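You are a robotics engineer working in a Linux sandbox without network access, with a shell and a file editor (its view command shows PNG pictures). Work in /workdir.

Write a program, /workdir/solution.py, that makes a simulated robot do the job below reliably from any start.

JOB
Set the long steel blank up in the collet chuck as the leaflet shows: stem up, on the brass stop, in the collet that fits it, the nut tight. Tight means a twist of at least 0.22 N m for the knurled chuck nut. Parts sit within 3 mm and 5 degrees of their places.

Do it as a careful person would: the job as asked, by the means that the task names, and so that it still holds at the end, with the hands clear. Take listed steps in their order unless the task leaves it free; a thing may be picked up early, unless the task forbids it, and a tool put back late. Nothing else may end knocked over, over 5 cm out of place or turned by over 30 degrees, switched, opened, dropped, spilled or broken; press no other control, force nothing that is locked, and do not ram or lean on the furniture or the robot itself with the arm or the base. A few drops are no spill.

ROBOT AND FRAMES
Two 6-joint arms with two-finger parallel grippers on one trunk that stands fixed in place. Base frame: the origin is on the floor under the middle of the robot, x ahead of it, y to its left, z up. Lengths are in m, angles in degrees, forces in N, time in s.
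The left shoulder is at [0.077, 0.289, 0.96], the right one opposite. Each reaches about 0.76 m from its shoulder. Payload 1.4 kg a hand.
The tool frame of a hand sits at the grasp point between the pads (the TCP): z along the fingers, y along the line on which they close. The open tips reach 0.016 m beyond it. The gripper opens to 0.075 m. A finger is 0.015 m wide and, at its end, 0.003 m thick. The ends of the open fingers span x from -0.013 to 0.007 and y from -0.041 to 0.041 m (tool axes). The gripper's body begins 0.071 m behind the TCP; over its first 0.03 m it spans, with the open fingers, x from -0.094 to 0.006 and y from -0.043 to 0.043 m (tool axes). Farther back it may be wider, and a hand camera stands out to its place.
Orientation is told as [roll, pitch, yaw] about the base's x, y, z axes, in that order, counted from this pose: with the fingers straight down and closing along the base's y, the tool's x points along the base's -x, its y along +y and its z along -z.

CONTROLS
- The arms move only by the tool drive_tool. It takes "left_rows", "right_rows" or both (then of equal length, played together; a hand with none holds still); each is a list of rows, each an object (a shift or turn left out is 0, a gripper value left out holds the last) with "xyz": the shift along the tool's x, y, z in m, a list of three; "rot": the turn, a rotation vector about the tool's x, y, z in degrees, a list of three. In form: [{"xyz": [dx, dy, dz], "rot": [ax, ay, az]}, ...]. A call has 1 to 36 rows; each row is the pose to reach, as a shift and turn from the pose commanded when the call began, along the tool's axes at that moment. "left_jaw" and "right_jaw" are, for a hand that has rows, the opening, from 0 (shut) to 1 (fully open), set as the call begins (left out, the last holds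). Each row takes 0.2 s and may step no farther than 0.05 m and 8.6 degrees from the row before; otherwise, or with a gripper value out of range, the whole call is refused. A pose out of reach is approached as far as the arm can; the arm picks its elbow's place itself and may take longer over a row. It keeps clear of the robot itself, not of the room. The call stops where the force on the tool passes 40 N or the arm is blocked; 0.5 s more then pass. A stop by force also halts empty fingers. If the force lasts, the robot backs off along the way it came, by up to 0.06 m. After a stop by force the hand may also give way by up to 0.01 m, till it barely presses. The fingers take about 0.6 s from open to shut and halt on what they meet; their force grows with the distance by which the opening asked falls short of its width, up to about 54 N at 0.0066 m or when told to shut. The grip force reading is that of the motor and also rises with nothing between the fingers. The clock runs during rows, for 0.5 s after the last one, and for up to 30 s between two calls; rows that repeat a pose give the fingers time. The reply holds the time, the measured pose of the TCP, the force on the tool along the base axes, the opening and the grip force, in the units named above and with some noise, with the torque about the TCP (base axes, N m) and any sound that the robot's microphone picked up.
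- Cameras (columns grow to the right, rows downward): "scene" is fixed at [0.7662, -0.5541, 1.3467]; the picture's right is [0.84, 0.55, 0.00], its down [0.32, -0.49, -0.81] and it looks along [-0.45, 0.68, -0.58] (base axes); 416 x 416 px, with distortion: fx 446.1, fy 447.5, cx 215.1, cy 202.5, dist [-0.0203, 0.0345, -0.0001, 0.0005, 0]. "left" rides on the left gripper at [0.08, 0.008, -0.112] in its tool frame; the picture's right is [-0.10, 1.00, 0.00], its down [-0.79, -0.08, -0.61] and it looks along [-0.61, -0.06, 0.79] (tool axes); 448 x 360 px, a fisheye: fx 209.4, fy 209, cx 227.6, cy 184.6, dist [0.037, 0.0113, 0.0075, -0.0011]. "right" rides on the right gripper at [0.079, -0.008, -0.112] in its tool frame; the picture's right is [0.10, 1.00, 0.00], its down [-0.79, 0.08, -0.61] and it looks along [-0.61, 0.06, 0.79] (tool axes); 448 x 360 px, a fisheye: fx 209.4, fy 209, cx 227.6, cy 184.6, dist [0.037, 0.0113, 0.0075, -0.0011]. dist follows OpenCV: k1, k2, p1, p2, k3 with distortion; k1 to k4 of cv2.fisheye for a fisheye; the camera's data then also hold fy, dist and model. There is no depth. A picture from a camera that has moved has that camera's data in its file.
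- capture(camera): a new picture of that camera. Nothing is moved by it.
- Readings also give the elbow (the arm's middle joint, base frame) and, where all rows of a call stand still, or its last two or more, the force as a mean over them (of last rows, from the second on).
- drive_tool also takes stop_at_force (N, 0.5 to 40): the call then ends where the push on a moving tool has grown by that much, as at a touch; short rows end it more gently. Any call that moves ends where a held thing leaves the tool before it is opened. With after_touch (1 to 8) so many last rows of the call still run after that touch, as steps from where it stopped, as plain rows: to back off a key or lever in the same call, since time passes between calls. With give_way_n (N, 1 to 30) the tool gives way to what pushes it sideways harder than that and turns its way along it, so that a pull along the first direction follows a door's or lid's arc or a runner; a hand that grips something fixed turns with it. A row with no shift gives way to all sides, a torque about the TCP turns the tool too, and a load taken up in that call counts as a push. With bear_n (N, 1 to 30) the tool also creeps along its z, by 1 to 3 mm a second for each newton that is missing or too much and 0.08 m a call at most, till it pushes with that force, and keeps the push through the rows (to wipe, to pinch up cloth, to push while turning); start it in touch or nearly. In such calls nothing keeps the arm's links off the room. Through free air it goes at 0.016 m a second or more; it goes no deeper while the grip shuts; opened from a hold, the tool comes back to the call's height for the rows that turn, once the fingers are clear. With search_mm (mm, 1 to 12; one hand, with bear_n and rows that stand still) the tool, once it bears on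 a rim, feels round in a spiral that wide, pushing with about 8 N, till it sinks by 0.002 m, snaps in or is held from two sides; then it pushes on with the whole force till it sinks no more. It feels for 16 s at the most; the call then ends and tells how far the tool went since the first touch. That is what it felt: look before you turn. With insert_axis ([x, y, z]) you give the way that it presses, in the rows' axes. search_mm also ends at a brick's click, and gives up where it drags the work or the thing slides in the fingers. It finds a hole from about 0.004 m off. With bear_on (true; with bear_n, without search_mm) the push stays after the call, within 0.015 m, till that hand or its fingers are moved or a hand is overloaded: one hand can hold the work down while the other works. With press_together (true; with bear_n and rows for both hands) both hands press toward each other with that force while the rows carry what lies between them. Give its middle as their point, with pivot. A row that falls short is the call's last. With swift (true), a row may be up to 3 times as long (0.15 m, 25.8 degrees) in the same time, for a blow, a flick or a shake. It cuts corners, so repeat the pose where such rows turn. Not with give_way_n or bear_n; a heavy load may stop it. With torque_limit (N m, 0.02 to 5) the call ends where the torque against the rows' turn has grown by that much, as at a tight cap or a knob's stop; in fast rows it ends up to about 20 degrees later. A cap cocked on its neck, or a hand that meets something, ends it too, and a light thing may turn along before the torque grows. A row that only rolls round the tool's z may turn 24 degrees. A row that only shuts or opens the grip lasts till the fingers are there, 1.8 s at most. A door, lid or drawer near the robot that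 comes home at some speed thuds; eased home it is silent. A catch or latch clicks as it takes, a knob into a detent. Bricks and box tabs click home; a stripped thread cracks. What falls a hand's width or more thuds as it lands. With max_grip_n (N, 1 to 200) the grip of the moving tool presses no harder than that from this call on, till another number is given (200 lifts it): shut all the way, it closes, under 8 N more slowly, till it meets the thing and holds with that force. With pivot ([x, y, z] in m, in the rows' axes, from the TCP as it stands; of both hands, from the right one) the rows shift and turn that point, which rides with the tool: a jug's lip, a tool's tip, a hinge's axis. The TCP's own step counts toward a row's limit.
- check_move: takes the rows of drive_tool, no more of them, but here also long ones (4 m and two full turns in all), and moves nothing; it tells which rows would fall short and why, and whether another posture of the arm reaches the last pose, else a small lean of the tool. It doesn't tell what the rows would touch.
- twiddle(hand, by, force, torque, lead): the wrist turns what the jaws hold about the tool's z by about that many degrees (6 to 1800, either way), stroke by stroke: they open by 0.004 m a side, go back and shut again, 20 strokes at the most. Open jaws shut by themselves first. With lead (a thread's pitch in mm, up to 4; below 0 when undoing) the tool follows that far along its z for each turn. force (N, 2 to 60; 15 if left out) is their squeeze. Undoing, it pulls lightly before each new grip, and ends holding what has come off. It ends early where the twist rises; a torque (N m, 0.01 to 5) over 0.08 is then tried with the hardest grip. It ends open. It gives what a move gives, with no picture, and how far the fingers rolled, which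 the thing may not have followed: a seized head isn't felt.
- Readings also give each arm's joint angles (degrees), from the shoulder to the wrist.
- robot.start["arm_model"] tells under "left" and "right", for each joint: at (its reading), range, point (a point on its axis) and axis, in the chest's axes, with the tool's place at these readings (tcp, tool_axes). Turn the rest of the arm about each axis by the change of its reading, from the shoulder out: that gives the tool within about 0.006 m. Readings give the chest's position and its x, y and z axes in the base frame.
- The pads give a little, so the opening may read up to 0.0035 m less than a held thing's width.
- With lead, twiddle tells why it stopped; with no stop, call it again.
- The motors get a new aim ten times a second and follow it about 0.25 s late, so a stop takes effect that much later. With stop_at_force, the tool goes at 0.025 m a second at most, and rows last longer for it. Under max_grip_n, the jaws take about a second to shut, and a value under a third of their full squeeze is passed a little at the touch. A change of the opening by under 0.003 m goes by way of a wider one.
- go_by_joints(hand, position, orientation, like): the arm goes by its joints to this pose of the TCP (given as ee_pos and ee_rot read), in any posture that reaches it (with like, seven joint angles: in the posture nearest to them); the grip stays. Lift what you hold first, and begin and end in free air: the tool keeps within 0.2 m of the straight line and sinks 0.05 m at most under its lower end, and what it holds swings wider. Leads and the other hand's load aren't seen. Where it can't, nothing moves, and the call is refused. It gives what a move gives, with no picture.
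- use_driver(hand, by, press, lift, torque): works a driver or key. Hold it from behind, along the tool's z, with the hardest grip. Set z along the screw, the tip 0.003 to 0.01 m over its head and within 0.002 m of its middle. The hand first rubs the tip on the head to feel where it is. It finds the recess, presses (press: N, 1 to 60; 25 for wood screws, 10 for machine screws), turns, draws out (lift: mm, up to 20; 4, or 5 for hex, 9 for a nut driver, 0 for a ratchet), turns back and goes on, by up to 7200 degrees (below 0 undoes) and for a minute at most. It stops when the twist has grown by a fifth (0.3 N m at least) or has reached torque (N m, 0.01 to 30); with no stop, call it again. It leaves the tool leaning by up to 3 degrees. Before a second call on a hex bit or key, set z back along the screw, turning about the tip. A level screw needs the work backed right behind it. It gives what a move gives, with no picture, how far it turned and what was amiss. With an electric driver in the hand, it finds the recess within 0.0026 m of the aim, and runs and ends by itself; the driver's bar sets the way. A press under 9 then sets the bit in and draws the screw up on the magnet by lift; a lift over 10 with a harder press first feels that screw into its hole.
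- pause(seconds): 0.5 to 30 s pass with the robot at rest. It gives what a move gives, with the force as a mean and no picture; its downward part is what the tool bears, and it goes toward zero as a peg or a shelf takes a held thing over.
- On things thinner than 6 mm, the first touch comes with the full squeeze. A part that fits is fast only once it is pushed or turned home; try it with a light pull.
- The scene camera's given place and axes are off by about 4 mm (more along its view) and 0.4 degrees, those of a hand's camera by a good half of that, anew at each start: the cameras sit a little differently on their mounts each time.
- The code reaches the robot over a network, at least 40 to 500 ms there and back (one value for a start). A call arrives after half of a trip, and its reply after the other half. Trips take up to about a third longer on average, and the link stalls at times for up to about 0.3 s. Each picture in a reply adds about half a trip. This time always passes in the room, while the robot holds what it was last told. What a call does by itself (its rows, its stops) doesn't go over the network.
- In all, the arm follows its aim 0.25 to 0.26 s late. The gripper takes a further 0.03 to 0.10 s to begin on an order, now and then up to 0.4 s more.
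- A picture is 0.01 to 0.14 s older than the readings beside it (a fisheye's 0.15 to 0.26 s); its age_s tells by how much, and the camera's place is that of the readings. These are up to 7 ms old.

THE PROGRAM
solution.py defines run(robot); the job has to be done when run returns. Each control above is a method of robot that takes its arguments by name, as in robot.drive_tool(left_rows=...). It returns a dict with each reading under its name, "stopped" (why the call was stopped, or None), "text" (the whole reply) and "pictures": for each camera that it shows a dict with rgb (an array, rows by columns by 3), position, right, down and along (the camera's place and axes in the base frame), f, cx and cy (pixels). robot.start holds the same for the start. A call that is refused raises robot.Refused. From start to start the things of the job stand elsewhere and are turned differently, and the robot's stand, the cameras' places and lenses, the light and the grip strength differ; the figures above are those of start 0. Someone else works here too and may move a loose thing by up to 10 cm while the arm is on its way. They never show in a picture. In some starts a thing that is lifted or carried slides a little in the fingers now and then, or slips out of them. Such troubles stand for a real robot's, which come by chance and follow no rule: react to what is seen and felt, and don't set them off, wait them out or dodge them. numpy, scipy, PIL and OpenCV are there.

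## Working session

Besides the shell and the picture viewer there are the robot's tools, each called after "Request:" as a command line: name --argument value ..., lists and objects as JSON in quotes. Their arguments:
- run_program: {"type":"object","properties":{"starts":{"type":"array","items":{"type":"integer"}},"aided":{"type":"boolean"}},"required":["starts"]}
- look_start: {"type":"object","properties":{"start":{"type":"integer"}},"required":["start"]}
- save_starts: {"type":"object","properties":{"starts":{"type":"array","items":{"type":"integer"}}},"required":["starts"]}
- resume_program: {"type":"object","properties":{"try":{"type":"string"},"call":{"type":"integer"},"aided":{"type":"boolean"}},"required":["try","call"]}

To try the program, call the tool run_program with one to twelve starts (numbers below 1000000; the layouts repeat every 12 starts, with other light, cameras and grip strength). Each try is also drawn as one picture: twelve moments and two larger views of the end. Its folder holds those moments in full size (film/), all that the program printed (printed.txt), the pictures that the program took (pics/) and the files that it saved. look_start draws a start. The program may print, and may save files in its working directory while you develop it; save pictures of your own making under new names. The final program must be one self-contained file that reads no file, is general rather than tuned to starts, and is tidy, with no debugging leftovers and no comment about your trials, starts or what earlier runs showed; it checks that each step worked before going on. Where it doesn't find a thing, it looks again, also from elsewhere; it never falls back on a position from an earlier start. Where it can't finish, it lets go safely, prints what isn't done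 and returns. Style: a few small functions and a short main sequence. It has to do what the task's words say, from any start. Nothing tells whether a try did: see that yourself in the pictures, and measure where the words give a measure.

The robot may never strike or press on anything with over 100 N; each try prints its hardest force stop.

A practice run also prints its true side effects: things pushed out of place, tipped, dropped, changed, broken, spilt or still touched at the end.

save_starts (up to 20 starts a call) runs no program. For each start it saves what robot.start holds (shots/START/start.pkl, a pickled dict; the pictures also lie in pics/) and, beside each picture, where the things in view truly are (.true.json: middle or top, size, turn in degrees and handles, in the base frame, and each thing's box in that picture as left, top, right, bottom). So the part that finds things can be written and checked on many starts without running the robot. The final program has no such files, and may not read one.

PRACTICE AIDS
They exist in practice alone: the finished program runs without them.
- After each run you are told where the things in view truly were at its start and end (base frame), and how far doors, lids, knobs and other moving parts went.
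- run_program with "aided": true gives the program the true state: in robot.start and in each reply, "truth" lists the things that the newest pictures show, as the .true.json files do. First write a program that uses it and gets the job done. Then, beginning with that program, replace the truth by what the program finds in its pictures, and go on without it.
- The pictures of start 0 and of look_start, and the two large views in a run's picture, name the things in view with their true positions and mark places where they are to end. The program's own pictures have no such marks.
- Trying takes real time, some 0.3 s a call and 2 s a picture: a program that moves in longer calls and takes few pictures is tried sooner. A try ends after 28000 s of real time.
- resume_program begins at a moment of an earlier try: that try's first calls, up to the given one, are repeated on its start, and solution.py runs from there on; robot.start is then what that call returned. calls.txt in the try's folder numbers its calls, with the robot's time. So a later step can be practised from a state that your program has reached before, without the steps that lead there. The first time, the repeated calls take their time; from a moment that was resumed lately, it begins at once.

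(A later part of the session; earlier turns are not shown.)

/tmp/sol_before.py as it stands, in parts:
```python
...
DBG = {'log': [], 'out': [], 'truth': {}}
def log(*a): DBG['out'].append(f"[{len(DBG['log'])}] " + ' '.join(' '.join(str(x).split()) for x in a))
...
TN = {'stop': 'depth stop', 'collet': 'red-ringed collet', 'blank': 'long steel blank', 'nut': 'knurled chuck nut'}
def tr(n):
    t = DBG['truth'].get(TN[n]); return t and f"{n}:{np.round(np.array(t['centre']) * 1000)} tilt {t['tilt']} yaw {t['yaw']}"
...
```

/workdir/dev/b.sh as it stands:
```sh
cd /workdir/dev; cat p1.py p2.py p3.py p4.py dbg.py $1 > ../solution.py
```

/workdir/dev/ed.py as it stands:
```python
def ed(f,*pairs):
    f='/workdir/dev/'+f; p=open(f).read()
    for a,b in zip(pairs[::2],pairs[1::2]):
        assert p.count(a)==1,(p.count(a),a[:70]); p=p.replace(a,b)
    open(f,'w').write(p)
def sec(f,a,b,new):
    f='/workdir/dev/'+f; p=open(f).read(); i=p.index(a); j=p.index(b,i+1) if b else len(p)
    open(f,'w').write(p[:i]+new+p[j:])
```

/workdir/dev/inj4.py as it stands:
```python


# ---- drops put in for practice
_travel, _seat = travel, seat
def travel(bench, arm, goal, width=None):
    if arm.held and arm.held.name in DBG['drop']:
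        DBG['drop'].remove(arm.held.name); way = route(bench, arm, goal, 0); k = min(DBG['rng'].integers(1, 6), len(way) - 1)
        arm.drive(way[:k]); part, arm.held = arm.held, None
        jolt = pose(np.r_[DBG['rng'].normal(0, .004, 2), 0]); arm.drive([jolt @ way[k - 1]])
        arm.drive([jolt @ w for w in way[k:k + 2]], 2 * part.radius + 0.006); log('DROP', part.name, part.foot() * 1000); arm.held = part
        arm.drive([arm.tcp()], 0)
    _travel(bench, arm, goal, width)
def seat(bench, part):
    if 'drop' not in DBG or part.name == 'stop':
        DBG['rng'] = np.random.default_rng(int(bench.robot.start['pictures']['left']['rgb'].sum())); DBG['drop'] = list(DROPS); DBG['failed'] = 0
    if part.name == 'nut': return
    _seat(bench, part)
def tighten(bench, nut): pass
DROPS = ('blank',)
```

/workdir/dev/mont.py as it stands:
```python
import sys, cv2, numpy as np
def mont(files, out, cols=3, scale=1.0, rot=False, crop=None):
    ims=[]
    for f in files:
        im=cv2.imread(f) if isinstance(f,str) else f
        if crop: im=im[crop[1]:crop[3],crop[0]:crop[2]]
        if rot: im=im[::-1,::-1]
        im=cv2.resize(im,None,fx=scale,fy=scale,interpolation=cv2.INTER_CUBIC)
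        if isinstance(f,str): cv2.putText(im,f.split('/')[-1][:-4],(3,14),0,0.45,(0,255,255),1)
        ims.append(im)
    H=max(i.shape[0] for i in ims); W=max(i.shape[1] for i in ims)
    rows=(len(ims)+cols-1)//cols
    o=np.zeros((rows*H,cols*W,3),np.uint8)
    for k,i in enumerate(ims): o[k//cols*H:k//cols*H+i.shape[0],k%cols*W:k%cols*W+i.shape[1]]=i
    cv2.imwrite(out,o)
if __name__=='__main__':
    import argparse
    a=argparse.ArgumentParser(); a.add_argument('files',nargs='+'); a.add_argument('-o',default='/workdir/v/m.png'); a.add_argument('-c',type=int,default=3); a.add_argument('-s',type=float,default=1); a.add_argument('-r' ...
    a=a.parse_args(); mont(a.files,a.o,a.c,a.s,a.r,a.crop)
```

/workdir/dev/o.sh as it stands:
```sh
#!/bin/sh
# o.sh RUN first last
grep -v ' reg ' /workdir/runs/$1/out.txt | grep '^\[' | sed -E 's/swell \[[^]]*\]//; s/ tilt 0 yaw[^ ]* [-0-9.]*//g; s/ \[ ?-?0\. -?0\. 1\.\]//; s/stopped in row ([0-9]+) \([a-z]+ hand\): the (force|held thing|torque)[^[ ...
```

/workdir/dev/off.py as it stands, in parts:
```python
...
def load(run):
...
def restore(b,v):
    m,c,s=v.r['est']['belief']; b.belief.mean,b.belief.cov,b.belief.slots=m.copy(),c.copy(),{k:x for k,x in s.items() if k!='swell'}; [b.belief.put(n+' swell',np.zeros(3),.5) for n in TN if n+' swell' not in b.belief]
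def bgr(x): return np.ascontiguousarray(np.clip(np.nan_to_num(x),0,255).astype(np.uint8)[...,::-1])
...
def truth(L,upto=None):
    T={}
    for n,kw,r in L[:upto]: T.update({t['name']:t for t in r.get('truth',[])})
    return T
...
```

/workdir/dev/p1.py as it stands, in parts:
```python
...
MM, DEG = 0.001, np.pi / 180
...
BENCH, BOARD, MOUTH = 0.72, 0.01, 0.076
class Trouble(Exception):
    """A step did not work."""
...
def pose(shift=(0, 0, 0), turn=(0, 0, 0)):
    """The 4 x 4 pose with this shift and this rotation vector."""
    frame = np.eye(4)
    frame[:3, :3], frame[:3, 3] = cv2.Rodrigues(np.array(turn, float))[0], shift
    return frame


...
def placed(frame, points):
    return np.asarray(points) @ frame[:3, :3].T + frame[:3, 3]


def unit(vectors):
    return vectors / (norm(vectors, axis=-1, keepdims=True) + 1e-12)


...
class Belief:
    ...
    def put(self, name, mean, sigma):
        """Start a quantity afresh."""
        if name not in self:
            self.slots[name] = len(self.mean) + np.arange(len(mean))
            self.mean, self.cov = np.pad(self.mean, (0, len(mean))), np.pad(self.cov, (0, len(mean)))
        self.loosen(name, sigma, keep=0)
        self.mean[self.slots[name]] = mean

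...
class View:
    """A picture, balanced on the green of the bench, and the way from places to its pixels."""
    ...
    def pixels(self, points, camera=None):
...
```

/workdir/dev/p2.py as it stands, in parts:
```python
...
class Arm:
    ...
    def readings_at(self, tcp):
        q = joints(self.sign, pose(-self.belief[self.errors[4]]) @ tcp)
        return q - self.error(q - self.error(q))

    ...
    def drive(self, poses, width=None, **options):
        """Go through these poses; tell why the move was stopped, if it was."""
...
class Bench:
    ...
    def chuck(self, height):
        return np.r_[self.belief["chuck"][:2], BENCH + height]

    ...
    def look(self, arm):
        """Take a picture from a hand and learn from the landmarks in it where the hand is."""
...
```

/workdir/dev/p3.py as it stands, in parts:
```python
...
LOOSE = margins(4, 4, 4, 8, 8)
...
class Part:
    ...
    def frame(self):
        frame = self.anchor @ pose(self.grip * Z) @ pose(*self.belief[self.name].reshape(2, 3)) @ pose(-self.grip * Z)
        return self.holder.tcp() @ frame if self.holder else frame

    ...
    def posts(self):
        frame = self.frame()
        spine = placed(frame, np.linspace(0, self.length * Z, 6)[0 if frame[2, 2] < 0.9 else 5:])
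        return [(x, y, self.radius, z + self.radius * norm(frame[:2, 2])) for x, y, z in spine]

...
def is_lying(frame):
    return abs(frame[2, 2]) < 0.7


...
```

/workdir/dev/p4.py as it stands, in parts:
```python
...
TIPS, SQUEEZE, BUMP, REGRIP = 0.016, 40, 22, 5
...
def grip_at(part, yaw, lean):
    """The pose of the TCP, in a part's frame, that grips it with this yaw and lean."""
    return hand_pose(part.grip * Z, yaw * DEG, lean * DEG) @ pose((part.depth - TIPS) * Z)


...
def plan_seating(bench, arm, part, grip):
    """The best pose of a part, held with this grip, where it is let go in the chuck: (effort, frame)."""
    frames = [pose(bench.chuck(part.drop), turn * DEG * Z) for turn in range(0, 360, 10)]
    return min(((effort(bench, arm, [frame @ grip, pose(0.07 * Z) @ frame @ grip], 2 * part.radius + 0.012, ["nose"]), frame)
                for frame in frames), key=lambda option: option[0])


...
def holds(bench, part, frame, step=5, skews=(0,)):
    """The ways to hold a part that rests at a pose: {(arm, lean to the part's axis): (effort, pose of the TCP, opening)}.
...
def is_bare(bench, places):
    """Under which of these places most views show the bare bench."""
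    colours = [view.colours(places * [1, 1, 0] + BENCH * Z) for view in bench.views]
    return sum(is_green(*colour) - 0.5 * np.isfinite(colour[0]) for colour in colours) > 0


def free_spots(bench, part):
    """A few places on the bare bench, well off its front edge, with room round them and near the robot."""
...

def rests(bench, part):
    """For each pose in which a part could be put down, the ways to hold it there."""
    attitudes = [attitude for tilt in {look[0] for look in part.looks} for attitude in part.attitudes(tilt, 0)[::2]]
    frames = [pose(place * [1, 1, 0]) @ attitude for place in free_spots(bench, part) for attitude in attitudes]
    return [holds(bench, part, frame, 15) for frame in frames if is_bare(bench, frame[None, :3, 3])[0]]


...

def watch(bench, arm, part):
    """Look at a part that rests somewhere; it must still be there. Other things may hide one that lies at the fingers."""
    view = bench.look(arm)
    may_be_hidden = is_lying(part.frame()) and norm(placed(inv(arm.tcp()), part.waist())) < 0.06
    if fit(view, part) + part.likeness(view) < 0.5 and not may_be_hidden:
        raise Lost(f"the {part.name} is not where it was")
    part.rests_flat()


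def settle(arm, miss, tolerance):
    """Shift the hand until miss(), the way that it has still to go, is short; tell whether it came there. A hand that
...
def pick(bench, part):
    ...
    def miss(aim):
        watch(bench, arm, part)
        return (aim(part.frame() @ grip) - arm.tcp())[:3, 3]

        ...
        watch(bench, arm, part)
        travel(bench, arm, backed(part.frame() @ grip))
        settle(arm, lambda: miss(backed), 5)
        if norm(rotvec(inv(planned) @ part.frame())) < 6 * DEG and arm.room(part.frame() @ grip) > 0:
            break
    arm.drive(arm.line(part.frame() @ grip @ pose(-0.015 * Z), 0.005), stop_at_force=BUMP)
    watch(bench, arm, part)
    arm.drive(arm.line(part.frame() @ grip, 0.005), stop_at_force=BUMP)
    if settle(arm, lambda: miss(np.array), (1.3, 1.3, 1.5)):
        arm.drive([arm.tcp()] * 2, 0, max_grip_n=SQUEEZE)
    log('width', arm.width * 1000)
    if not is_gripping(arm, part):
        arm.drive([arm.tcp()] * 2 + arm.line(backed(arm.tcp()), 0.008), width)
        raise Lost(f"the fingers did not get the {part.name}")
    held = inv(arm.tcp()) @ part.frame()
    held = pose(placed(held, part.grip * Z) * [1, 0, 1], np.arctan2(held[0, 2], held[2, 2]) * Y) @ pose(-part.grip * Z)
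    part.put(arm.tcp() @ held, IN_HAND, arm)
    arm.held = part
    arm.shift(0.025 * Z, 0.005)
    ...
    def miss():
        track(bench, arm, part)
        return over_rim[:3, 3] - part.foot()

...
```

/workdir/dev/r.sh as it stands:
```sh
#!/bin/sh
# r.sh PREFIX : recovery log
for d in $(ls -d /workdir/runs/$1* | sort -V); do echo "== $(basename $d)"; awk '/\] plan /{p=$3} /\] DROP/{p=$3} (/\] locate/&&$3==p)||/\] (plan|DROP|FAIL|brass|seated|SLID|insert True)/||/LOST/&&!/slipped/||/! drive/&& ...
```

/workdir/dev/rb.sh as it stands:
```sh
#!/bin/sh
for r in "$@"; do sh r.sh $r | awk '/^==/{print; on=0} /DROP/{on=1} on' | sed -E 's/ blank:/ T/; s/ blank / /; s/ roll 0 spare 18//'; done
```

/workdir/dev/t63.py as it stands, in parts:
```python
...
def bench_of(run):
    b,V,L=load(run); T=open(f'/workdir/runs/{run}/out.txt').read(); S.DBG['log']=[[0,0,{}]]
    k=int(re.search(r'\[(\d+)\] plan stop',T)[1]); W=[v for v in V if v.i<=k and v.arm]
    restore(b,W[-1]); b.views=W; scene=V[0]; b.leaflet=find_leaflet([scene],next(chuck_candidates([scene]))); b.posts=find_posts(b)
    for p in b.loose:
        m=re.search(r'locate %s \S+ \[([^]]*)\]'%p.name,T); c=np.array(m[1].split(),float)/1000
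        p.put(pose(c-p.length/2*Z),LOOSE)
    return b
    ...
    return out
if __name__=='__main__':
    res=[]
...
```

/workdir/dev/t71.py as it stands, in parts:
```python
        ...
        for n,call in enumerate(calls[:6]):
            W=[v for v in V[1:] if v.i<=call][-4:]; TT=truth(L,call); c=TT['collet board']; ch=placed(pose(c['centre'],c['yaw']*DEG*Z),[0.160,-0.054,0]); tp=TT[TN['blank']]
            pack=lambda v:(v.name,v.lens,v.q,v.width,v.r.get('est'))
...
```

```bash
cd /workdir/dev; python3 - <<'E'
from ed import *
sec('p4.py','def rests(bench, part):','def watch(','''def rests(bench, part, shift=0):
    """For each pose in which a part could be put down, the ways to hold it there, `shift` below its usual grip."""
    attitudes = [attitude for tilt in {look[0] for look in part.looks} - {105} for attitude in part.attitudes(tilt, 0)[::2]]
    frames = [pose(place * [1, 1, 0]) @ attitude for place in free_spots(bench, part) for attitude in attitudes]
    return [holds(bench, part, frame @ pose(-shift * Z), 15) for frame in frames if is_bare(bench, frame[None, :3, 3])[0]]


def plan_removal(bench, part, skews):
    """The best way to take a part that is hemmed in, anywhere along its shank, and to put it down in the open."""
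    options = []
    for shift in np.arange(0, part.grip - 0.005, 0.014) if is_lying(part.frame()) and part.name in ("stop", "blank") else (0,):
        here = holds(bench, part, part.frame() @ pose(-shift * Z), skews=skews)
        for there in rests(bench, part, shift) if here else ():
            options += [(here[hold][0] + there[hold][0] + shift / 0.01, hold[0], *here[hold][1:], there[hold][1])
                        for hold in here if hold in there]
    if not options:
        raise Trouble(f"the {part.name} is out of reach")
    best = min(options, key=lambda option: option[0])
    log('plan', part.name, best[1].side, 0, np.array([best[0], 0]), 'REMOVAL', (placed(inv(part.frame()), best[2][:3, 3]) * 1000).round(), round((best[3] - 2 * part.radius) * 1000))
    return best[1:]


def plan_grip(bench, part):
    """The best way to take a part: the arm, the pose of the TCP, the opening and, if the part needs a new grip on its
    way to the chuck, the pose of the TCP at which to put it down."""
    def best(options):
        return min(((options[hold][0] + ahead[hold][0], hold) for hold in options if hold in ahead),
                   key=lambda option: option[0], default=(np.inf, None))

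    ahead = {(arm, lean): (plan_seating(bench, arm, part, grip_at(part, 0, lean))[0] + abs(lean) / 15, None)
             for arm in bench.arms for lean in range(-55, 61, 5)}
    skews = (0, 20, -20, 40, -40) if part.name == "blank" and is_lying(part.frame()) else (0,)
    here = holds(bench, part, part.frame(), skews=skews)
    for options in rests(bench, part) * 3 if here and best(here)[0] > 2 * REGRIP else ():
        onward = best(options)[0] + REGRIP
        for ((arm, lean), (cost, tcp, _)), tilt in product(options.items(), range(-20, 21, 5)):
            hold, cost = (arm, (lean + tilt + 180) % 360 - 180), cost + onward + (tilt / 10) ** 2
            if cost < ahead.get(hold, [np.inf])[0]:
                ahead[hold] = cost, tcp
    cost, hold = best(here)
    if cost == np.inf:
        return plan_removal(bench, part, skews)
    log('plan', part.name, hold[0].side, hold[1], np.array([cost, here[hold][0]]), hold[0].readings_at(here[hold][1]) / DEG, 'roll', round(np.arcsin(here[hold][1][2, 1]) / DEG), 'spare', round((here[hold][2] - 2 * part.radius) * 1000), '' if ahead[hold][1] is None else ('VIA', (ahead[hold][1] @ inv(grip_at(part, 0, hold[1])))[:3, 2:].T))
    return hold[0], *here[hold][1:], ahead[hold][1]


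''')
ed('p4.py','''    if settle(arm, lambda: miss(np.array), (1.3, 1.3, 1.5)):
        arm.drive([arm.tcp()] * 2, 0, max_grip_n=SQUEEZE)
''','''    if settle(arm, lambda: miss(np.array), (1.3, 1.3, 1.5)) and arm.drive([arm.tcp()] * 2, 0, max_grip_n=SQUEEZE):
        arm.shift(0.01 * Z, 0.003, width=0)  # a stop halts the fingers, even if they are empty
''')
E
sh b.sh
cat > t78.py <<'E'
# plans at the end state of failed runs
from t63 import *
def end_state(run,name):
    b=bench_of(run); _,V,L=load(run); T=open(f'/workdir/runs/{run}/out.txt').read()
    for v in V:
        if v.arm: v.arm=b.arms[v.name=='right']
    E=[v for v in V if 'est' in v.r]; restore(b,E[-1]); b.views=[v for v in V if v.arm]
    k=[p.name for p in b.loose].index(name)
    for p in b.loose[:k]: b.posts['nose'].append((*b.chuck(0)[:2],p.radius,BENCH+p.seat+p.length))
    b.loose=b.loose[k:]; tr=truth(L); c=tr['collet board']; ch=placed(pose(c['centre'],c['yaw']*DEG*Z),[.160,-.054,0]); d=np.r_[b.chuck(0)[:2]-ch[:2],0]
    for p in b.loose:
        m=re.findall(r'locate %s \S+ \[([^]]*)\] \[([^]]*)\]'%p.name,T)[-1]; ax=unit(np.array(m[1].split(),float)); c=np.array(tr[TN[p.name]]['centre'])+d
        tilt=tr[TN[p.name]]['tilt']; p.put(pose(c,np.arctan2(ax[1],ax[0])*Z)@pose(turn=tilt*DEG*Y)@pose(-p.length/2*Z),LOOSE)
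    return b,b.loose[0]
if __name__=='__main__':
  for a in sys.argv[1:]:
    run,name=a.split(':'); b,p=end_state(run,name); t=time.time()
    try: plan_grip(b,p); print(a,S.DBG['out'][-1][:150],round(time.time()-t))
    except Trouble: print(a,'X',len(holds(b,p,p.frame())),round(time.time()-t))
E
export OMP_NUM_THREADS=1; python3 t78.py 041_start49:blank 041_start52:blank 041_start54:collet 034_start87:stop & python3 t78.py 041_start59:blank 030_start57:blank 034_start83:blank 029_start52:blank; wait
```

```text
041_start59:blank [1] plan blank right 0 [5.3 0. ] REMOVAL [-12. 0. 2.] 18 23
030_start57:blank [1] plan blank right 120 [26.92 16.94] [18.21 62.57 67.71 20. 2.42 2.76] roll 0 spare 18 ('VIA', array([[0.5 , 0.87, 0. ], [0.31, 0.02, 0.73]])) 9
034_start83:blank [1] plan blank right 35 [2.34 0. ] [20.58 67.66 46.95 26.9 -2.68 -4.1 ] roll 0 spare 18  2
029_start52:blank [1] plan blank left -55 [12.55 8.25] [-18.3 72.95 51.82 18.44 -24.83 -30.27] roll 0 spare 38  6
041_start49:blank [1] plan blank right 0 [27.23 0. ] REMOVAL [-11. -4. 12.] 28 14
041_start52:blank [1] plan blank left 0 [17.08 0. ] REMOVAL [-11. -2. 27.] 19 26
041_start54:collet [1] plan collet left 0 [0.22 0. ] REMOVAL [-0. -1. 17.] 18 20
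034_start87:stop X 0 2
```

```bash
cd /workdir/dev; cat > t79.py <<'E'
from t78 import *
b,p=end_state('041_start54','collet')
here=holds(b,p,p.frame()); print('here',[(a.side[0],l,round(float(c[0]),1)) for (a,l),c in sorted(here.items(),key=lambda x:(x[0][0].side,x[0][1]))])
print(b.chuck(0))
for s in free_spots(b,p):
    for tilt in (180,82,0):
        A=p.attitudes(tilt,0)[::2]; H=[holds(b,p,pose(s*[1,1,0])@a,15) for a in A]
        print((s*1000).round(),tilt,[ (min(l for a,l in h),max(l for a,l in h)) if h else '-' for h in H] if tilt==82 else sorted((a.side[0]+str(l)) for a,l in H[0]))
E
python3 t79.py
```

```text
here [('l', -180, 0.2), ('l', -175, 0.2), ('l', -170, 0.3), ('l', -165, 0.3), ('l', -160, 0.3), ('l', -155, 0.4), ('l', -150, 0.5), ('l', -145, 1.0), ('l', -140, 2.1), ('l', -135, 2.3), ('l', -130, 10.7), ('l', 145, 10.9), ('l', 150, 1.2), ('l', 155, 0.4), ('l', 160, 0.2), ('l', 165, 0.2), ('l', 170, 0.2), ('l', 175, 0.1), ('r', -130, 10.7)]
[0.35 0.32 0.72]
[297. 405. 720.] 180 ['l-135', 'l-150', 'l-165', 'l-180', 'l150', 'l165']
[297. 405. 720.] 82 [(60, 90), (60, 105), (60, 120), (-75, 120), (-75, 105), (-105, 75), (-105, -75), (-105, -75), (-105, -45), (-105, 105), (-90, 120), (-105, 105)]
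[297. 405. 720.] 0 ['l-15', 'l-30', 'l0', 'l15', 'l30', 'l45']
[337. 445. 720.] 180 ['l-135', 'l-150', 'l-165', 'l-180', 'l150', 'l165']
[337. 445. 720.] 82 [(60, 105), (60, 120), (60, 120), (-90, 120), (-105, 120), (-105, 75), (-105, -60), (-105, -45), (-90, -45), (-90, 90), (-105, 120), (-105, 120)]
[337. 445. 720.] 0 ['l-15', 'l-30', 'l0', 'l15', 'l30', 'l45']
[387. 425. 720.] 180 ['l-135', 'l-150', 'l-165', 'l-180', 'l150', 'l165']
[387. 425. 720.] 82 [(60, 120), (75, 120), (-75, 120), (-105, 120), (-105, 105), (-105, 60), (-105, -45), (-90, -45), (-90, -45), (-105, 105), (-90, 105), (-75, 120)]
[387. 425. 720.] 0 ['l-15', 'l-30', 'l0', 'l15', 'l30', 'l45']
[397. 235. 720.] 180 ['l-135', 'l-150', 'l-165', 'l-180', 'l150', 'l165', 'r-135']
[397. 235. 720.] 82 [(-105, 120), (-105, 120), (-105, 120), (-105, 120), (-105, 120), (-105, 105), (-105, 75), (-105, -45), (-105, 105), (-90, 120), (-75, 120), (-105, 120)]
[397. 235. 720.] 0 ['l-15', 'l-30', 'l0', 'l15', 'l30', 'l45', 'r45']
[377. 475. 720.] 180 ['l-135', 'l-150', 'l-165', 'l-180', 'l150', 'l165']
[377. 475. 720.] 82 [(60, 120), (75, 120), (75, 120), (-105, 120), (-105, 120), (-105, 75), (-90, -45), (-90, -45), (-75, -45), (-90, 90), (-90, 120), (-105, 120)]
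[377. 475. 720.] 0 ['l-15', 'l-30', 'l0', 'l15', 'l30', 'l45']
```

```bash
cd /workdir/dev; python3 - <<'E'
from ed import *
ed('p4.py','range(-20, 21, 5)):','range(-30, 31, 5)):',
'''    for shift in np.arange(0, part.grip - 0.005, 0.014) if is_lying(part.frame()) and part.name in ("stop", "blank") else (0,):''',
'''    for shift in np.arange(0.014, part.grip, 0.014) if is_lying(part.frame()) and part.name in ("stop", "blank") else ():''')
E
sh b.sh; export OMP_NUM_THREADS=1; python3 t78.py 041_start54:collet;  sh o.sh 041_start52 170 184 | grep -v ' per ' | grep -v spot | cut -c1-130 | tail -12;  sh o.sh 041_start57 163 163 | grep 'spot blank\|fit_views blank' | cut -c1-100; sh o.sh 041_start57 149 149 | grep 'spot blank\|fit_views blank' | cut -c1-100; cat tv.py
```

```text
041_start54:collet [1] plan collet left 150 [19.84 1.24] [-21.38 51.83 99.88 37.61 27.81 -62.04] roll 0 spare 18 ('VIA', array([[ 0.93, -0. , -0.37], [ 0.37, 0.23, 0.75] 11
[170] fit nut 0.33 mid [620.7 -45.5 735.6] d [-3.5 4.7 2.6 5.6 1.6]  nut:[433. 183. 738.] tilt 16 yaw 116.0
[170] fit nut 0.23 mid [618.3 -52.6 728.4] d [-6.1 -2.3 -4.6 0.6 -2.6]  nut:[433. 183. 738.] tilt 16 yaw 116.0
[170] conform nut 0.0 [0. 0. 0. 0. 0.]
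[170] fit_views nut [0. 0. 0. 0.] True
[170] locate nut 0.51 [439.9 183.3 738.5] [-0.21 0.14 0.97] nut:[433. 183. 738.] tilt 16 yaw 116.0
[170] plan blank left -65 [31.84 22.47] [-41.2 72.34 51.02 20.27 13.9 14.49] roll 0 spare 28 ('VIA', array([[-0.86, 0.5 , -0.09], 
[177] fit blank 0.64 mid [548.8 -88.8 725.2] d [ 1.9 3. -3. 3.2 -12.5]  blank:[547. -87. 726.] tilt 90 yaw 116.0
[177] conform blank 30.6 [ 1.9 3. -3. 3.2 -12.5]
[180] fit blank 0.58 mid [547.4 -89.5 726.2] d [ 0.4 2.8 -1.9 4.8 -14.7]  blank:[547. -87. 726.] tilt 90 yaw 116.0
[180] conform blank 51.7 [ 0.4 2.8 -1.9 4.8 -14.7]
[180] miss [ 1.05 1.85 -0.56]
[184] cpu 114.47517098200001
[163] spot blank 0.74 [477.8 48.1 772.5]
[163] spot blank 0.72 [419.1 -25.2 762.5]
[163] spot blank 0.72 [437.8 28.1 772.5]
[163] spot blank 0.71 [411.8 -76.9 762.5]
[163] spot blank 0.65 [524.6 21. 762.5]
[163] spot blank 0.62 [515.8 80.1 772.5]
[163] fit_views blank [0. 0. 0. 0.] True
[163] fit_views blank [0. 0. 0. 0.] True
[163] fit_views blank [0. 0. 0. 0.] True
[163] fit_views blank [0. 0. 0. 0.54] True
[163] fit_views blank [0. 0. 0. 0.] True
[163] fit_views blank [0. 0. 0. 0.] True
[163] fit_views blank [0 0 0 0] True
[163] fit_views blank [0. 0. 0. 0.61] True
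[163] fit_views blank [0. 0. 0. 0.41] True
[163] fit_views blank [0. 0.83 0.85 0.86] True
[163] fit_views blank [0. 0.43 0. 0. ] True
[163] fit_views blank [0. 0. 0. 0.58] True
[163] fit_views blank [0. 0. 0.84 0.4 ] True
[163] fit_views blank [0.4 0. 0.41 0.41] True
[163] fit_views blank [0. 0. 0. 0.] True
[163] fit_views blank [0. 0. 0. 0.] True
[163] fit_views blank [0. 0. 0. 0.] True
[163] fit_views blank [0. 0. 0. 0.] True
[163] fit_views blank [0. 0. 0. 0.] True
[163] fit_views blank [0. 0. 0. 0.] True
[163] fit_views blank [0. 0. 0. 0.] True
[163] fit_views blank [0.44 0. 0.43 0.41] True
[163] fit_views blank [0. 0.74 0.85 0.86] True
[149] spot blank 0.79 [ 744.1 -143.9 772.5]
[149] spot blank 0.79 [ 787.6 -280.9 772.5]
[149] spot blank 0.79 [457.6 86.1 762.5]
[149] spot blank 0.79 [489.6 50.1 762.5]
[149] spot blank 0.7 [520.6 85.1 762.5]
[149] spot blank 0.68 [533.6 70.1 772.5]
[149] fit_views blank [0. 0. 0. 0.] True
[149] fit_views blank [0.44 0. 0. 0. ] True
[149] fit_views blank [0. 0. 0. 0.] True
[149] fit_views blank [0. 0. 0. 0.] True
[149] fit_views blank [0. 0. 0. 0.] True
[149] fit_views blank [0. 0. 0. 0.] True
[149] fit_views blank [0.57 0. 0. 0. ] True
[149] fit_views blank [0 0 0 0] True
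[149] fit_views blank [0. 0. 0. 0.] True
[149] fit_views blank [0.53 0. 0. 0. ] True
[149] fit_views blank [0. 0. 0. 0.] True
[149] fit_views blank [0. 0. 0. 0.] True
[149] fit_views blank [0. 0. 0. 0.] True
[149] fit_views blank [0. 0. 0. 0.] True
[149] fit_views blank [0. 0. 0. 0.] True
[149] fit_views blank [0.76 0.48 0. 0.49] True
[149] fit_views blank [0. 0. 0. 0.44] False
[149] fit_views blank [0 0 0 0] False
[149] fit_views blank [0.47 0.46 0. 0. ] True
[149] fit_views blank [0.41 0. 0.49 0.41] True
[149] fit_views blank [0. 0. 0. 0.] True
[149] fit_views blank [0. 0. 0. 0.] True
[149] fit_views blank [0. 0. 0. 0.46] True
# tv.py half cols  RUN:part:first:last ... : zooms at the true place of a part
from off import *
h,cols=int(sys.argv[1]),int(sys.argv[2]); tiles=[]
def true_place(b,L,i,name):
    T=truth(L,i); c=T['collet board']; ch=placed(pose(c['centre'],c['yaw']*DEG*Z),[0.160,-0.054,0])
    return np.array(T[TN[name]]['centre'])-np.r_[ch[:2],BENCH]+b.chuck(0)
for a in sys.argv[3:]:
    run,name,lo,hi=a.split(':'); b,V,L=load(run)
    for v in V:
        if int(lo)<=v.i<=int(hi) and 'est' in v.r:
            restore(b,v); c=v.pixels(true_place(b,L,int(hi),name),v.r['est']['hand']@v.r['est']['mount'])
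            t=zoom(v,np.clip(c,0,440),h,h,min(8,640/h/cols),gain=1.2); cv2.putText(t,f"{run[9:]}:{v.i}",(2,14),0,.5,(0,255,255)); tiles.append(t)
mont(tiles,'/workdir/v/m.png',cols,1)
```

```bash
cd /workdir/dev; ls ../runs/041_start56/film ../runs/041_start56/pics | head -24 | tr '\n' ' '; cat > t80.py <<'E'
from off import *
tiles=[]
for run in sys.argv[1:]:
    start,L=pickle.load(open(f'/workdir/runs/{run}/log.pkl','rb'))
    a=[r['pictures']['scene'] for n,kw,r in L if n=='capture' and kw['camera']=='scene'][0]
    f=sorted(glob.glob(f'/workdir/runs/{run}/film/*'))
    f=[x for x in f if 'scene' in x or x.split('/')[-1][0].isdigit()][-1]; b=cv2.imread(f)[...,::-1]; print(f,b.shape,a['rgb'].shape)
    b=cv2.resize(b,a['rgb'].shape[1::-1],interpolation=cv2.INTER_AREA); v=View(a); c=v.pixels(np.array(truth(L)['long steel blank']['centre'])).astype(int)
    for im in (a['rgb'],b):
        im=cv2.copyMakeBorder(bgr(im),80,80,80,80,0)[c[1]+20:c[1]+140,c[0]+20:c[0]+140]; tiles.append(cv2.resize(im,None,fx=2.5,fy=2.5,interpolation=cv2.INTER_CUBIC))
mont(tiles,'/workdir/v/m.png',4,1)
E
python3 t80.py 041_start56 041_start57 041_start49 041_start52 041_start59 040_start50
```

```text
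../runs/041_start56/film: 00_0s.png 01_19s.png 02_39s.png 03_74s.png 04_101s.png 05_129s.png 06_153s.png 07_194s.png 08_245s.png 09_334s.png 10_407s.png 11_531s.png  ../runs/041_start56/pics: 000_left.json 000_left.png 000_right.json 000_right.png 000_scene.json 000_scene.png 007_scene.json 007_scene.png 012_left.json /workdir/runs/041_start56/film/11_531s.png (400, 640, 3) (416, 416, 3)
/workdir/runs/041_start57/film/11_316s.png (400, 640, 3) (416, 416, 3)
/workdir/runs/041_start49/film/11_279s.png (400, 640, 3) (416, 416, 3)
/workdir/runs/041_start52/film/11_373s.png (400, 640, 3) (416, 416, 3)
/workdir/runs/041_start59/film/11_293s.png (400, 640, 3) (416, 416, 3)
/workdir/runs/040_start50/film/11_474s.png (400, 640, 3) (416, 416, 3)
```

View /workdir/v/m.png

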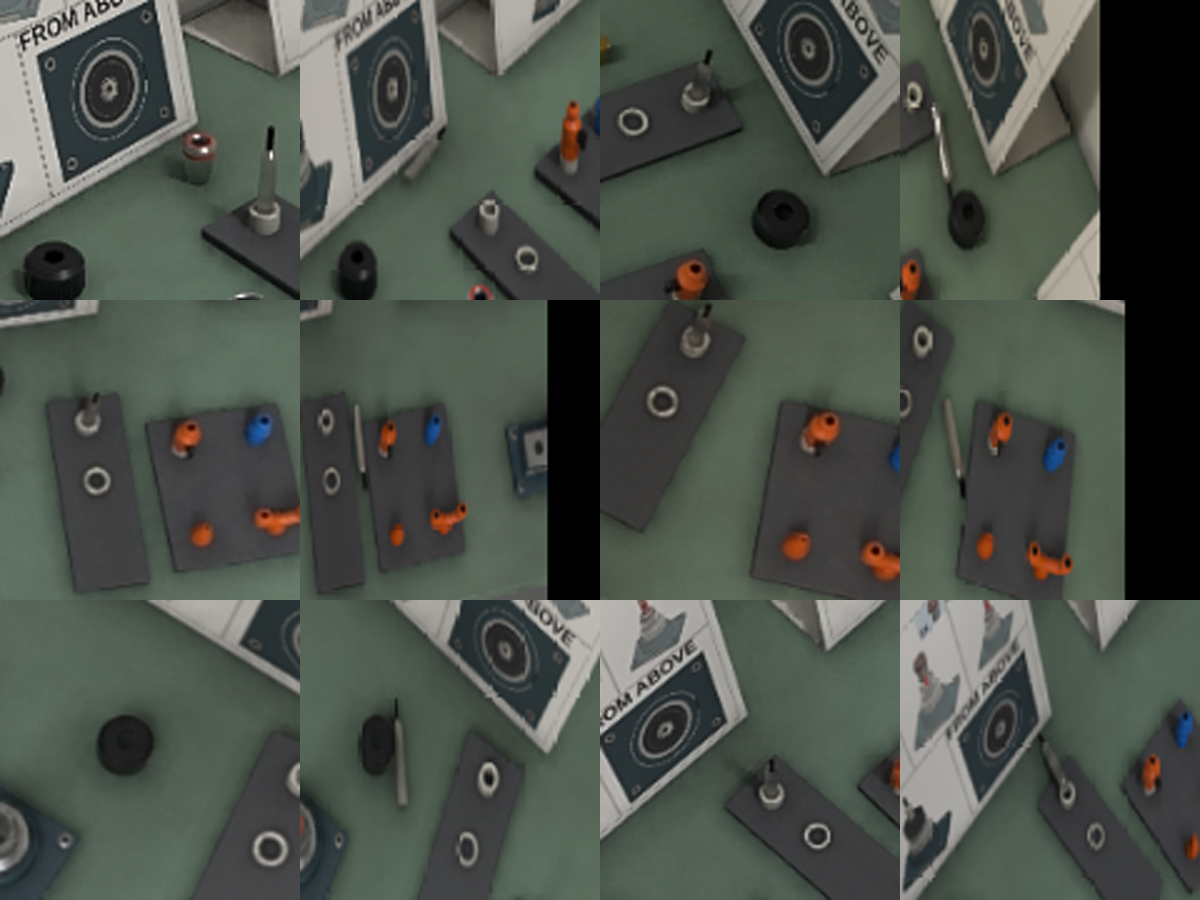

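```bash
cd /workdir/dev; sh b.sh inj4.py
```

```text
(no output)
```

Request:
run_program --starts '[49,52,54,59]' --aided true

```text
start 49: the program ran to its end; ended at 442 s after 256 calls; force stops 0; side effects: none; picture: runs/042_start49/film.png
truly, at the start (base frame, m): depth stop middle [0.46, 0.155, 0.735], turned 83.0 degrees; red-ringed collet middle [0.499, 0.024, 0.738], turned 103.0 degrees; long steel blank middle [0.602, -0.036, 0.772], turned -47.0 degrees; knurled chuck nut middle [0.577, 0.071, 0.733], turned -178.0 degrees; yellow-ringed collet middle [0.277, 0.117, 0.748], turned -45.0 degrees; blue-ringed collet middle [0.364, 0.204, 0.748], turned -45.0 degrees; collet board middle [0.32, 0.16, 0.729], turned -45.0 degrees; collet chuck leaflet middle [0.601, 0.215, 0.867], turned -45.0 degrees; chuck parts board middle [0.554, -0.081, 0.732], turned -47.0 degrees; round nozzle middle [0.574, -0.185, 0.746], turned -45.0 degrees; coolant valve fitting middle [0.634, -0.125, 0.759], turned -45.0 degrees; two-way branch middle [0.625, -0.236, 0.752], turned -45.0 degrees; hose board middle [0.631, -0.179, 0.73], turned -45.0 degrees
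truly, at the end (base frame, m): red-ringed collet middle [0.396, 0.009, 0.788], turned 105.0 degrees; long steel blank middle [0.396, 0.009, 0.812], turned 18.0 degrees; knurled chuck nut middle [0.577, 0.071, 0.733], turned -178.0 degrees; blue-ringed collet middle [0.364, 0.204, 0.748], turned -45.0 degrees; yellow-ringed collet middle [0.277, 0.117, 0.748], turned -45.0 degrees; collet board middle [0.32, 0.16, 0.729], turned -45.0 degrees
the stop is not where it was
the blank slipped out of the fingers

start 52: the program ran to its end; ended at 369 s after 224 calls; force stops 0; side effects: none; picture: runs/042_start52/film.png
truly, at the start (base frame, m): depth stop middle [0.571, 0.103, 0.735], turned 8.0 degrees; red-ringed collet middle [0.568, 0.183, 0.738], turned 120.0 degrees; long steel blank middle [0.624, -0.027, 0.772], turned -106.0 degrees; knurled chuck nut middle [0.433, 0.183, 0.738], turned 116.0 degrees; yellow-ringed collet middle [0.478, 0.287, 0.748], turned -90.0 degrees; collet board middle [0.54, 0.287, 0.729], turned -90.0 degrees; round nozzle middle [0.475, -0.137, 0.746], turned -90.0 degrees; blue-ringed collet middle [0.602, 0.287, 0.748], turned -90.0 degrees; two-way branch middle [0.475, -0.209, 0.752], turned -90.0 degrees; hose board middle [0.52, -0.173, 0.73], turned -90.0 degrees; coolant valve fitting middle [0.56, -0.137, 0.759], turned -90.0 degrees; chuck parts board middle [0.561, -0.009, 0.732], turned -106.0 degrees; short hose piece middle [0.565, -0.209, 0.751], turned -90.0 degrees; collet chuck leaflet middle [0.764, 0.122, 0.867], turned -87.0 degrees
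truly, at the end (base frame, m): red-ringed collet middle [0.486, 0.127, 0.788], turned 113.0 degrees; long steel blank middle [0.486, 0.127, 0.812], turned -81.0 degrees; knurled chuck nut middle [0.433, 0.183, 0.738], turned 116.0 degrees; yellow-ringed collet middle [0.478, 0.287, 0.748], turned -90.0 degrees; two-way branch middle [0.475, -0.209, 0.752], turned -90.0 degrees
the stop slipped out of the fingers
the blank slipped out of the fingers

start 54: the program ran to its end; ended at 372 s after 214 calls; force stops 0; side effects: none; picture: runs/042_start54/film.png
truly, at the start (base frame, m): depth stop middle [0.423, 0.444, 0.735], turned 109.0 degrees; red-ringed collet middle [0.427, 0.238, 0.738], turned -17.0 degrees; long steel blank middle [0.573, 0.371, 0.772], turned -38.0 degrees; knurled chuck nut middle [0.266, 0.356, 0.733], turned -50.0 degrees; yellow-ringed collet middle [0.241, 0.435, 0.748], turned -45.0 degrees; blue-ringed collet middle [0.329, 0.523, 0.748], turned -45.0 degrees; collet board middle [0.285, 0.479, 0.729], turned -45.0 degrees; collet chuck leaflet middle [0.565, 0.533, 0.867], turned -45.0 degrees; chuck parts board middle [0.533, 0.319, 0.732], turned -38.0 degrees; round nozzle middle [0.539, 0.133, 0.746], turned -45.0 degrees; two-way branch middle [0.59, 0.082, 0.752], turned -45.0 degrees; hose board middle [0.596, 0.139, 0.73], turned -45.0 degrees; coolant valve fitting middle [0.599, 0.193, 0.759], turned -45.0 degrees
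truly, at the end (base frame, m): red-ringed collet middle [0.36, 0.327, 0.788], turned -10.0 degrees; long steel blank middle [0.36, 0.327, 0.812], turned 12.0 degrees; knurled chuck nut middle [0.266, 0.356, 0.733], turned -50.0 degrees; yellow-ringed collet middle [0.241, 0.435, 0.748], turned -45.0 degrees; collet board middle [0.285, 0.479, 0.729], turned -45.0 degrees; blue-ringed collet middle [0.329, 0.523, 0.748], turned -45.0 degrees; collet chuck leaflet middle [0.565, 0.533, 0.867], turned -45.0 degrees; chuck parts board middle [0.533, 0.319, 0.732], turned -38.0 degrees
the blank slipped out of the fingers

start 59: the program ran to its end; ended at 527 s after 294 calls; force stops 0; side effects: none; picture: runs/042_start59/film.png
truly, at the start (base frame, m): depth stop middle [0.487, 0.136, 0.735], turned -63.0 degrees; red-ringed collet middle [0.561, 0.156, 0.738], turned -172.0 degrees; long steel blank middle [0.654, -0.087, 0.772], turned -84.0 degrees; knurled chuck nut middle [0.604, 0.038, 0.733], turned -17.0 degrees; round nozzle middle [0.475, -0.187, 0.746], turned -90.0 degrees; yellow-ringed collet middle [0.478, 0.237, 0.748], turned -90.0 degrees; two-way branch middle [0.475, -0.259, 0.752], turned -90.0 degrees; coolant valve fitting middle [0.56, -0.187, 0.759], turned -90.0 degrees; hose board middle [0.52, -0.223, 0.73], turned -90.0 degrees; collet board middle [0.54, 0.237, 0.729], turned -90.0 degrees; short hose piece middle [0.565, -0.259, 0.751], turned -90.0 degrees; chuck parts board middle [0.588, -0.094, 0.732], turned -84.0 degrees; blue-ringed collet middle [0.602, 0.237, 0.748], turned -90.0 degrees
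truly, at the end (base frame, m): red-ringed collet middle [0.486, 0.077, 0.788], turned 176.0 degrees; long steel blank middle [0.486, 0.077, 0.812], turned 127.0 degrees; knurled chuck nut middle [0.604, 0.038, 0.733], turned -17.0 degrees; two-way branch middle [0.475, -0.259, 0.752], turned -90.0 degrees; yellow-ringed collet middle [0.478, 0.237, 0.748], turned -90.0 degrees; round nozzle middle [0.475, -0.187, 0.746], turned -90.0 degrees
the collet is not where it was
the blank slipped out of the fingers
```

```bash
cd /workdir/dev; sh r.sh 042_start54; sh rb.sh 042_start49 042_start52 042_start59
```

```text
== 042_start54
[30] plan stop left 0 [0. 0.] roll 0 spare 18 
[47] held stop err [ 0. 1.7 -0.2] tilt 0.3 1
[60] brass True
[60] plan collet left 0 [0.01 0.01] roll 0 spare 18 
[81] held collet err [-0. 1.5 0.8] tilt 0.1 1
[93] seated? collet 1.0
[93] plan blank left 0 [0.5 0.5] roll 0 spare 18 
[121] ! drive_tool None ['heard: thud']
[121] DROP blank [510.29 365.32 854.09]
[138] locate blank 0.65 [536.6 366.5 772.4] blank:[549. 369. 772.] tilt 0
[138] plan blank left 0 [0.2 0.2] roll 0 spare 18 
[164] held blank err [-0.2 0.9 -0.3] tilt 0.4 2
[167] SLID
[177] ! drive_tool stopped in row 5 (left hand): the force on the tool changed by as much as was asked; the commanded po
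[177] insert True [-0.07 -0.46 86.4 ] [0.3 0.5 1.4]
[199] ! drive_tool stopped in row 5 (left hand): the force on the tool changed by as much as was asked; the commanded po
[199] insert True [-3.9 0.56 84.6 ] [-1.1 0.8 -1.4]
[212] seated? blank 0.0
== 042_start49
[153] DROP [607.62 -54.24 851.48]
[167] locate 0.51 [479.3 -5.9 725.3] [-0.73 -0.68 -0.01] T[467. 1. 726.] tilt 90
[167] plan right 0 [4.04 0. ] REMOVAL [-12. -0. 23.] 18
[200] locate 0.9 [351.8 69.1 726.6] [-0.5 -0.87 -0. ] T[338. 75. 726.] tilt 90
[200] plan right -45 [3.91 0.36] 
[220] held err [ 1.5 -0.3 -0.5] tilt 0.8 1
[223] SLID
[230] ! drive_tool stopped in row 9 (right hand): the force on the tool changed by as much as was asked; the commanded p
[230] insert True [ 3.99 -1.81 82.01] [-0.9 -0.5 -1. ]
[253] seated? 1.0
== 042_start52
== 042_start59
[165] DROP [644.53 -86.43 854.25]
[179] locate 0.61 [652.5 -35.7 736. ] [ 0.12 0.93 -0.35] T[663. -44. 738.] tilt 112
[179] plan right 150 [38.24 20.85] roll 0 spare 28 ('VIA', ([[ 0.84, 0.48, -0.26], [ 0.4 , -0.1 , 0.74]]))
[213] locate 0.82 [442.2 -75.6 726.7] [0.85 0.53 0. ] T[451. -81. 726.] tilt 90
[213] plan right 90 [9.72 0.08] ('VIA', ([[-0.5 , 0.87, 0. ], [ 0.47, -0.07, 0.73]]))
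[249] locate 0.7 [449.4 -37.9 727.1] [-0.51 0.86 -0.01] T[460. -43. 726.] tilt 90
[249] plan left -50 [4. 0.05] 
[274] held err [1.9 0.7 0.1] tilt 0.4 1
[291] seated? 0.6
```

```bash
cd /workdir/dev; sh o.sh 042_start54 160 212 | grep 'held\|SLID\|insert\|TURN\|fit blank' | cut -c1-125; echo; sh o.sh 042_start49 216 253 | grep 'held\|SLID\|insert\|TURN' | cut -c1-125
```

```text
[164] fit blank 0.64 mid [350.7 327.2 871.3] d [ 0.9 0.3 1.7 -0. 0.1]  blank:[364. 329. 871.] tilt 2 yaw 12.0
[164] fit blank 0.73 mid [350.9 327.2 870.7] d [ 1.1 0.3 1.2 -0.1 0.3]  blank:[364. 329. 871.] tilt 2 yaw 12.0
[164] held blank err [-0.2 0.9 -0.3] tilt 0.4 2 foot [ 4.1 2.3 108.2]
[167] fit blank 0.71 mid [345.1 326.5 855.3] d [-0.2 0.3 2.1 -0. 2.1]  blank:[360. 328. 854.] tilt 1 yaw 13.0
[167] fit blank 0.58 mid [346.1 326.5 854.3] d [0.7 0.4 1.1 0. 1.1]  blank:[360. 328. 854.] tilt 1 yaw 13.0
[167] SLID
[167] held blank err [-2.1 1.1 1.3] tilt 1.9 1 foot [-3.4 1.5 92.9]
[170] fit blank 0.7 mid [347.6 325.5 853. ] d [-0.4 0.3 -0.6 0.2 1.9]  blank:[363. 327. 853.] tilt 1 yaw 13.0
[170] fit blank 0.6 mid [347.5 325.6 853.5] d [-0.6 0.3 -0.2 0.2 1.2]  blank:[363. 327. 853.] tilt 1 yaw 13.0
[170] held blank err [-2.6 1.2 0.5] tilt 3.2 1 foot [-1.9 0.8 91. ]
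[173] fit blank 0.68 mid [352.2 324.7 854.9] d [ 1.3 0. 0.3 -0.1 -2.8]  blank:[365. 326. 854.] tilt 2 yaw 12.0
[173] fit blank 0.59 mid [350.7 324.8 854.6] d [ 0.2 0.1 -0. 0.1 -0.2]  blank:[365. 326. 854.] tilt 2 yaw 12.0
[173] held blank err [-1.4 1.5 0.6] tilt 1.6 2 foot [ 2.5 -0.1 92.1]
[176] fit blank 0.6 mid [347.6 325. 854. ] d [-0.8 0.4 -0.3 0.4 2.2]  blank:[363. 326. 853.] tilt 1 yaw 12.0
[176] fit blank 0.56 mid [348.2 324.9 854.2] d [-0.4 0.3 -0.1 0.2 0.8]  blank:[363. 326. 853.] tilt 1 yaw 12.0
[176] held blank err [-2. 1.5 1.2] tilt 2.8 1 foot [-1. 0. 91.8]
[177] insert True [-0.07 -0.46 86.4 ] [0.3 0.5 1.4]
[180] fit blank 0.73 mid [349.1 323.9 866.7] d [ 0.9 0. -0.3 -0. -1.4]  blank:[363. 325. 866.] tilt 4 yaw 12.0
[180] fit blank 0.69 mid [348.4 323.9 867. ] d [ 0.3 0.1 0. 0. -0.5]  blank:[363. 325. 866.] tilt 4 yaw 12.0
[180] held blank err [-1.7 1.5 1. ] tilt 1.0 4 foot [ 2.1 -1.1 104.5]
[183] fit blank 0.65 mid [344.2 325. 855.3] d [-0.3 0.3 -0.1 0.3 0.8]  blank:[359. 326. 855.] tilt 3 yaw 12.0
[183] fit blank 0.62 mid [344.3 325. 855.4] d [-0.2 0.3 -0. 0.2 0.5]  blank:[359. 326. 855.] tilt 3 yaw 12.0
[183] held blank err [-1.9 1.6 0.4] tilt 0.9 3 foot [-3.5 0.1 92.9]
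[186] fit blank 0.57 mid [345.7 325.2 854.5] d [-0.6 0.3 -0.1 0.2 1.7]  blank:[361. 326. 854.] tilt 3 yaw 12.0
[186] fit blank 0.52 mid [346. 325.1 854.5] d [-0.3 0.2 -0. 0.1 0.9]  blank:[361. 326. 854.] tilt 3 yaw 12.0
[186] held blank err [-2.2 1.7 0.5] tilt 1.3 3 foot [-2.1 -0. 92. ]
[189] fit blank 0.56 mid [348.5 325.2 855.1] d [ 0.2 0.1 -0.3 -0.1 0.5]  blank:[363. 326. 855.] tilt 3 yaw 12.0
[189] fit blank 0.57 mid [348.5 325.2 855.5] d [ 0.1 0.2 0.1 -0.1 0. ]  blank:[363. 326. 855.] tilt 3 yaw 12.0
[189] held blank err [-1.7 1.8 0.5] tilt 0.3 3 foot [ 1.2 0. 93. ]
[192] fit blank 0.59 mid [348. 325.1 854.5] d [ 0.2 0.1 0.1 0. -0. ]  blank:[362. 326. 854.] tilt 3 yaw 12.0
[192] fit blank 0.59 mid [348.1 325.1 854.5] d [ 0.2 0.1 0.1 0. -0.2]  blank:[362. 326. 854.] tilt 3 yaw 12.0
[192] held blank err [-1.1 1.7 0.5] tilt 0.2 3 foot [ 0.8 -0. 92. ]
[195] fit blank 0.63 mid [345.1 325.2 853.5] d [-0.1 0.3 -0.4 0.3 0.6]  blank:[360. 326. 853.] tilt 3 yaw 12.0
[195] fit blank 0.6 mid [345. 325.2 853.8] d [-0.2 0.3 -0.1 0.3 0.4]  blank:[360. 326. 853.] tilt 3 yaw 12.0
[195] held blank err [-2.2 1.8 0.8] tilt 1.0 3 foot [-2.9 0.2 91.3]
[198] fit blank 0.58 mid [345.8 325.3 854.3] d [-0.3 0.2 -0.3 0.1 1.6]  blank:[361. 326. 854.] tilt 3 yaw 12.0
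[198] fit blank 0.56 mid [346.1 325.2 854.6] d [-0.2 0.2 -0. 0. 0.6]  blank:[361. 326. 854.] tilt 3 yaw 12.0
[198] held blank err [-2.1 1.7 0.6] tilt 1.0 3 foot [-1.8 -0. 92.1]
[199] insert True [-3.9 0.56 84.6 ] [-1.1 0.8 -1.4]
[202] fit blank 0.77 mid [350. 325.3 870.8] d [ 0.6 0.1 0.8 -0.2 0.6]  blank:[364. 326. 869.] tilt 4 yaw 12.0
[202] fit blank 0.71 mid [349.1 325.4 869.9] d [ 0.1 0.2 -0.1 0. -0. ]  blank:[364. 326. 869.] tilt 4 yaw 12.0
[202] TURNED -4.209126081460211
[202] fit blank 0.81 mid [349.4 325.3 871.6] d [ 0.1 0.1 1.6 -0.2 0.6]  blank:[364. 326. 869.] tilt 4 yaw 12.0
[202] fit blank 0.79 mid [350. 325.2 870.8] d [ 0.6 0. 0.8 -0.1 0.6]  blank:[364. 326. 869.] tilt 4 yaw 12.0
[202] held blank err [-1.2 1.8 1.8] tilt 4.4 4 foot [ 6.1 -0.1 108.5]
[205] fit blank 0.65 mid [344.5 324.8 854.1] d [-0.5 0.4 1.8 0.2 1.7]  blank:[359. 325. 851.]
[205] fit blank 0.63 mid [345.3 324.7 853. ] d [0.2 0.3 0.7 0.1 1.3]  blank:[359. 325. 851.]
[205] held blank err [-0.9 2.3 2. ] tilt 0.4 0 foot [-2.1 -0.3 90.5]
[206] insert False [-1.91 0.55 55.13] [-0.4 -0.7 0.1]
[212] fit blank 0.83 mid [347.2 325.2 812.5] d [-0. 0. 0. -0.1 -0.1]  blank:[360. 327. 812.]

[220] held blank err [ 1.5 -0.3 -0.5] tilt 0.8 1 foot [ -1.7 0.5 105. ]
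[223] SLID
[223] held blank err [0.9 0.9 0.5] tilt 0.6 1 foot [-1.5 0.4 93. ]
[226] held blank err [0.4 0.6 0.3] tilt 0.8 1 foot [-1. 1.3 91.8]
[229] held blank err [0.5 0.7 0.4] tilt 1.4 1 foot [-0.3 0.7 90.9]
[230] insert True [ 3.99 -1.81 82.01] [-0.9 -0.5 -1. ]
[233] TURNED -5.261510202568358
[233] held blank err [1. 0.4 0.2] tilt 5.6 5 foot [ -2. 2.7 105.9]
[236] held blank err [ 0.7 0.6 -0.3] tilt 1.0 0 foot [-1. -0.8 91.2]
[239] held blank err [0.9 0.5 0.2] tilt 1.5 0 foot [-1.1 0.4 91.7]
[242] held blank err [ 1.4 -0. -0.3] tilt 1.3 0 foot [-0.5 -0.3 91.2]
[245] held blank err [ 1.2 0.5 -0.1] tilt 1.3 0 foot [ 0.3 -1.1 91.4]
[246] insert False [ 2.64 -1.41 56.07] [-1.4 0.2 1.1]
```

```bash
cd /workdir/dev; for d in $(ls -d ../runs/03[5-9]* ../runs/04* | sort -V); do awk -v n=$(basename $d) '/\] plan /{p=$3} /insert True/{c[p]++} /\] insert /{a[p]++} /SLID/{s[p]++} END{for(p in c) printf "%s:%s%d/%d(s%d) ", substr(n,2,2) "_" substr(n,10), p, c[p], a[p], s[p]}' $d/out.txt; done; echo; ls -d ../runs/03[5-9]* ../runs/04* | wc -l; cat ../runs/03[5-9]*/printed.txt | grep -c slipped;  cat ../runs/03[5-9]*/printed.txt | grep slipped | sort | uniq -c;  cat ../runs/04*/printed.txt | grep slipped | sort | uniq -c
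```

```text
35_37:blank2/5(s1) 36_91:blank1/2(s0) 36_100:blank1/2(s0) 37_105:nut1/1(s0) 37_106:nut1/2(s1) 37_106:blank1/2(s1) 37_107:blank1/2(s0) 39_2116:blank1/2(s0) 39_8122:nut1/1(s0) 39_12126:blank1/2(s2) 40_53:blank1/2(s2) 40_58:blank3/5(s0) 41_55:blank3/4(s2) 42_49:blank1/2(s1) 42_54:blank2/3(s1) 
74
7
      3 the blank slipped out of the fingers
      1 the nut slipped out of the fingers
      3 the stop slipped out of the fingers
     31 the blank slipped out of the fingers
      1 the collet slipped out of the fingers
      5 the stop slipped out of the fingers
```

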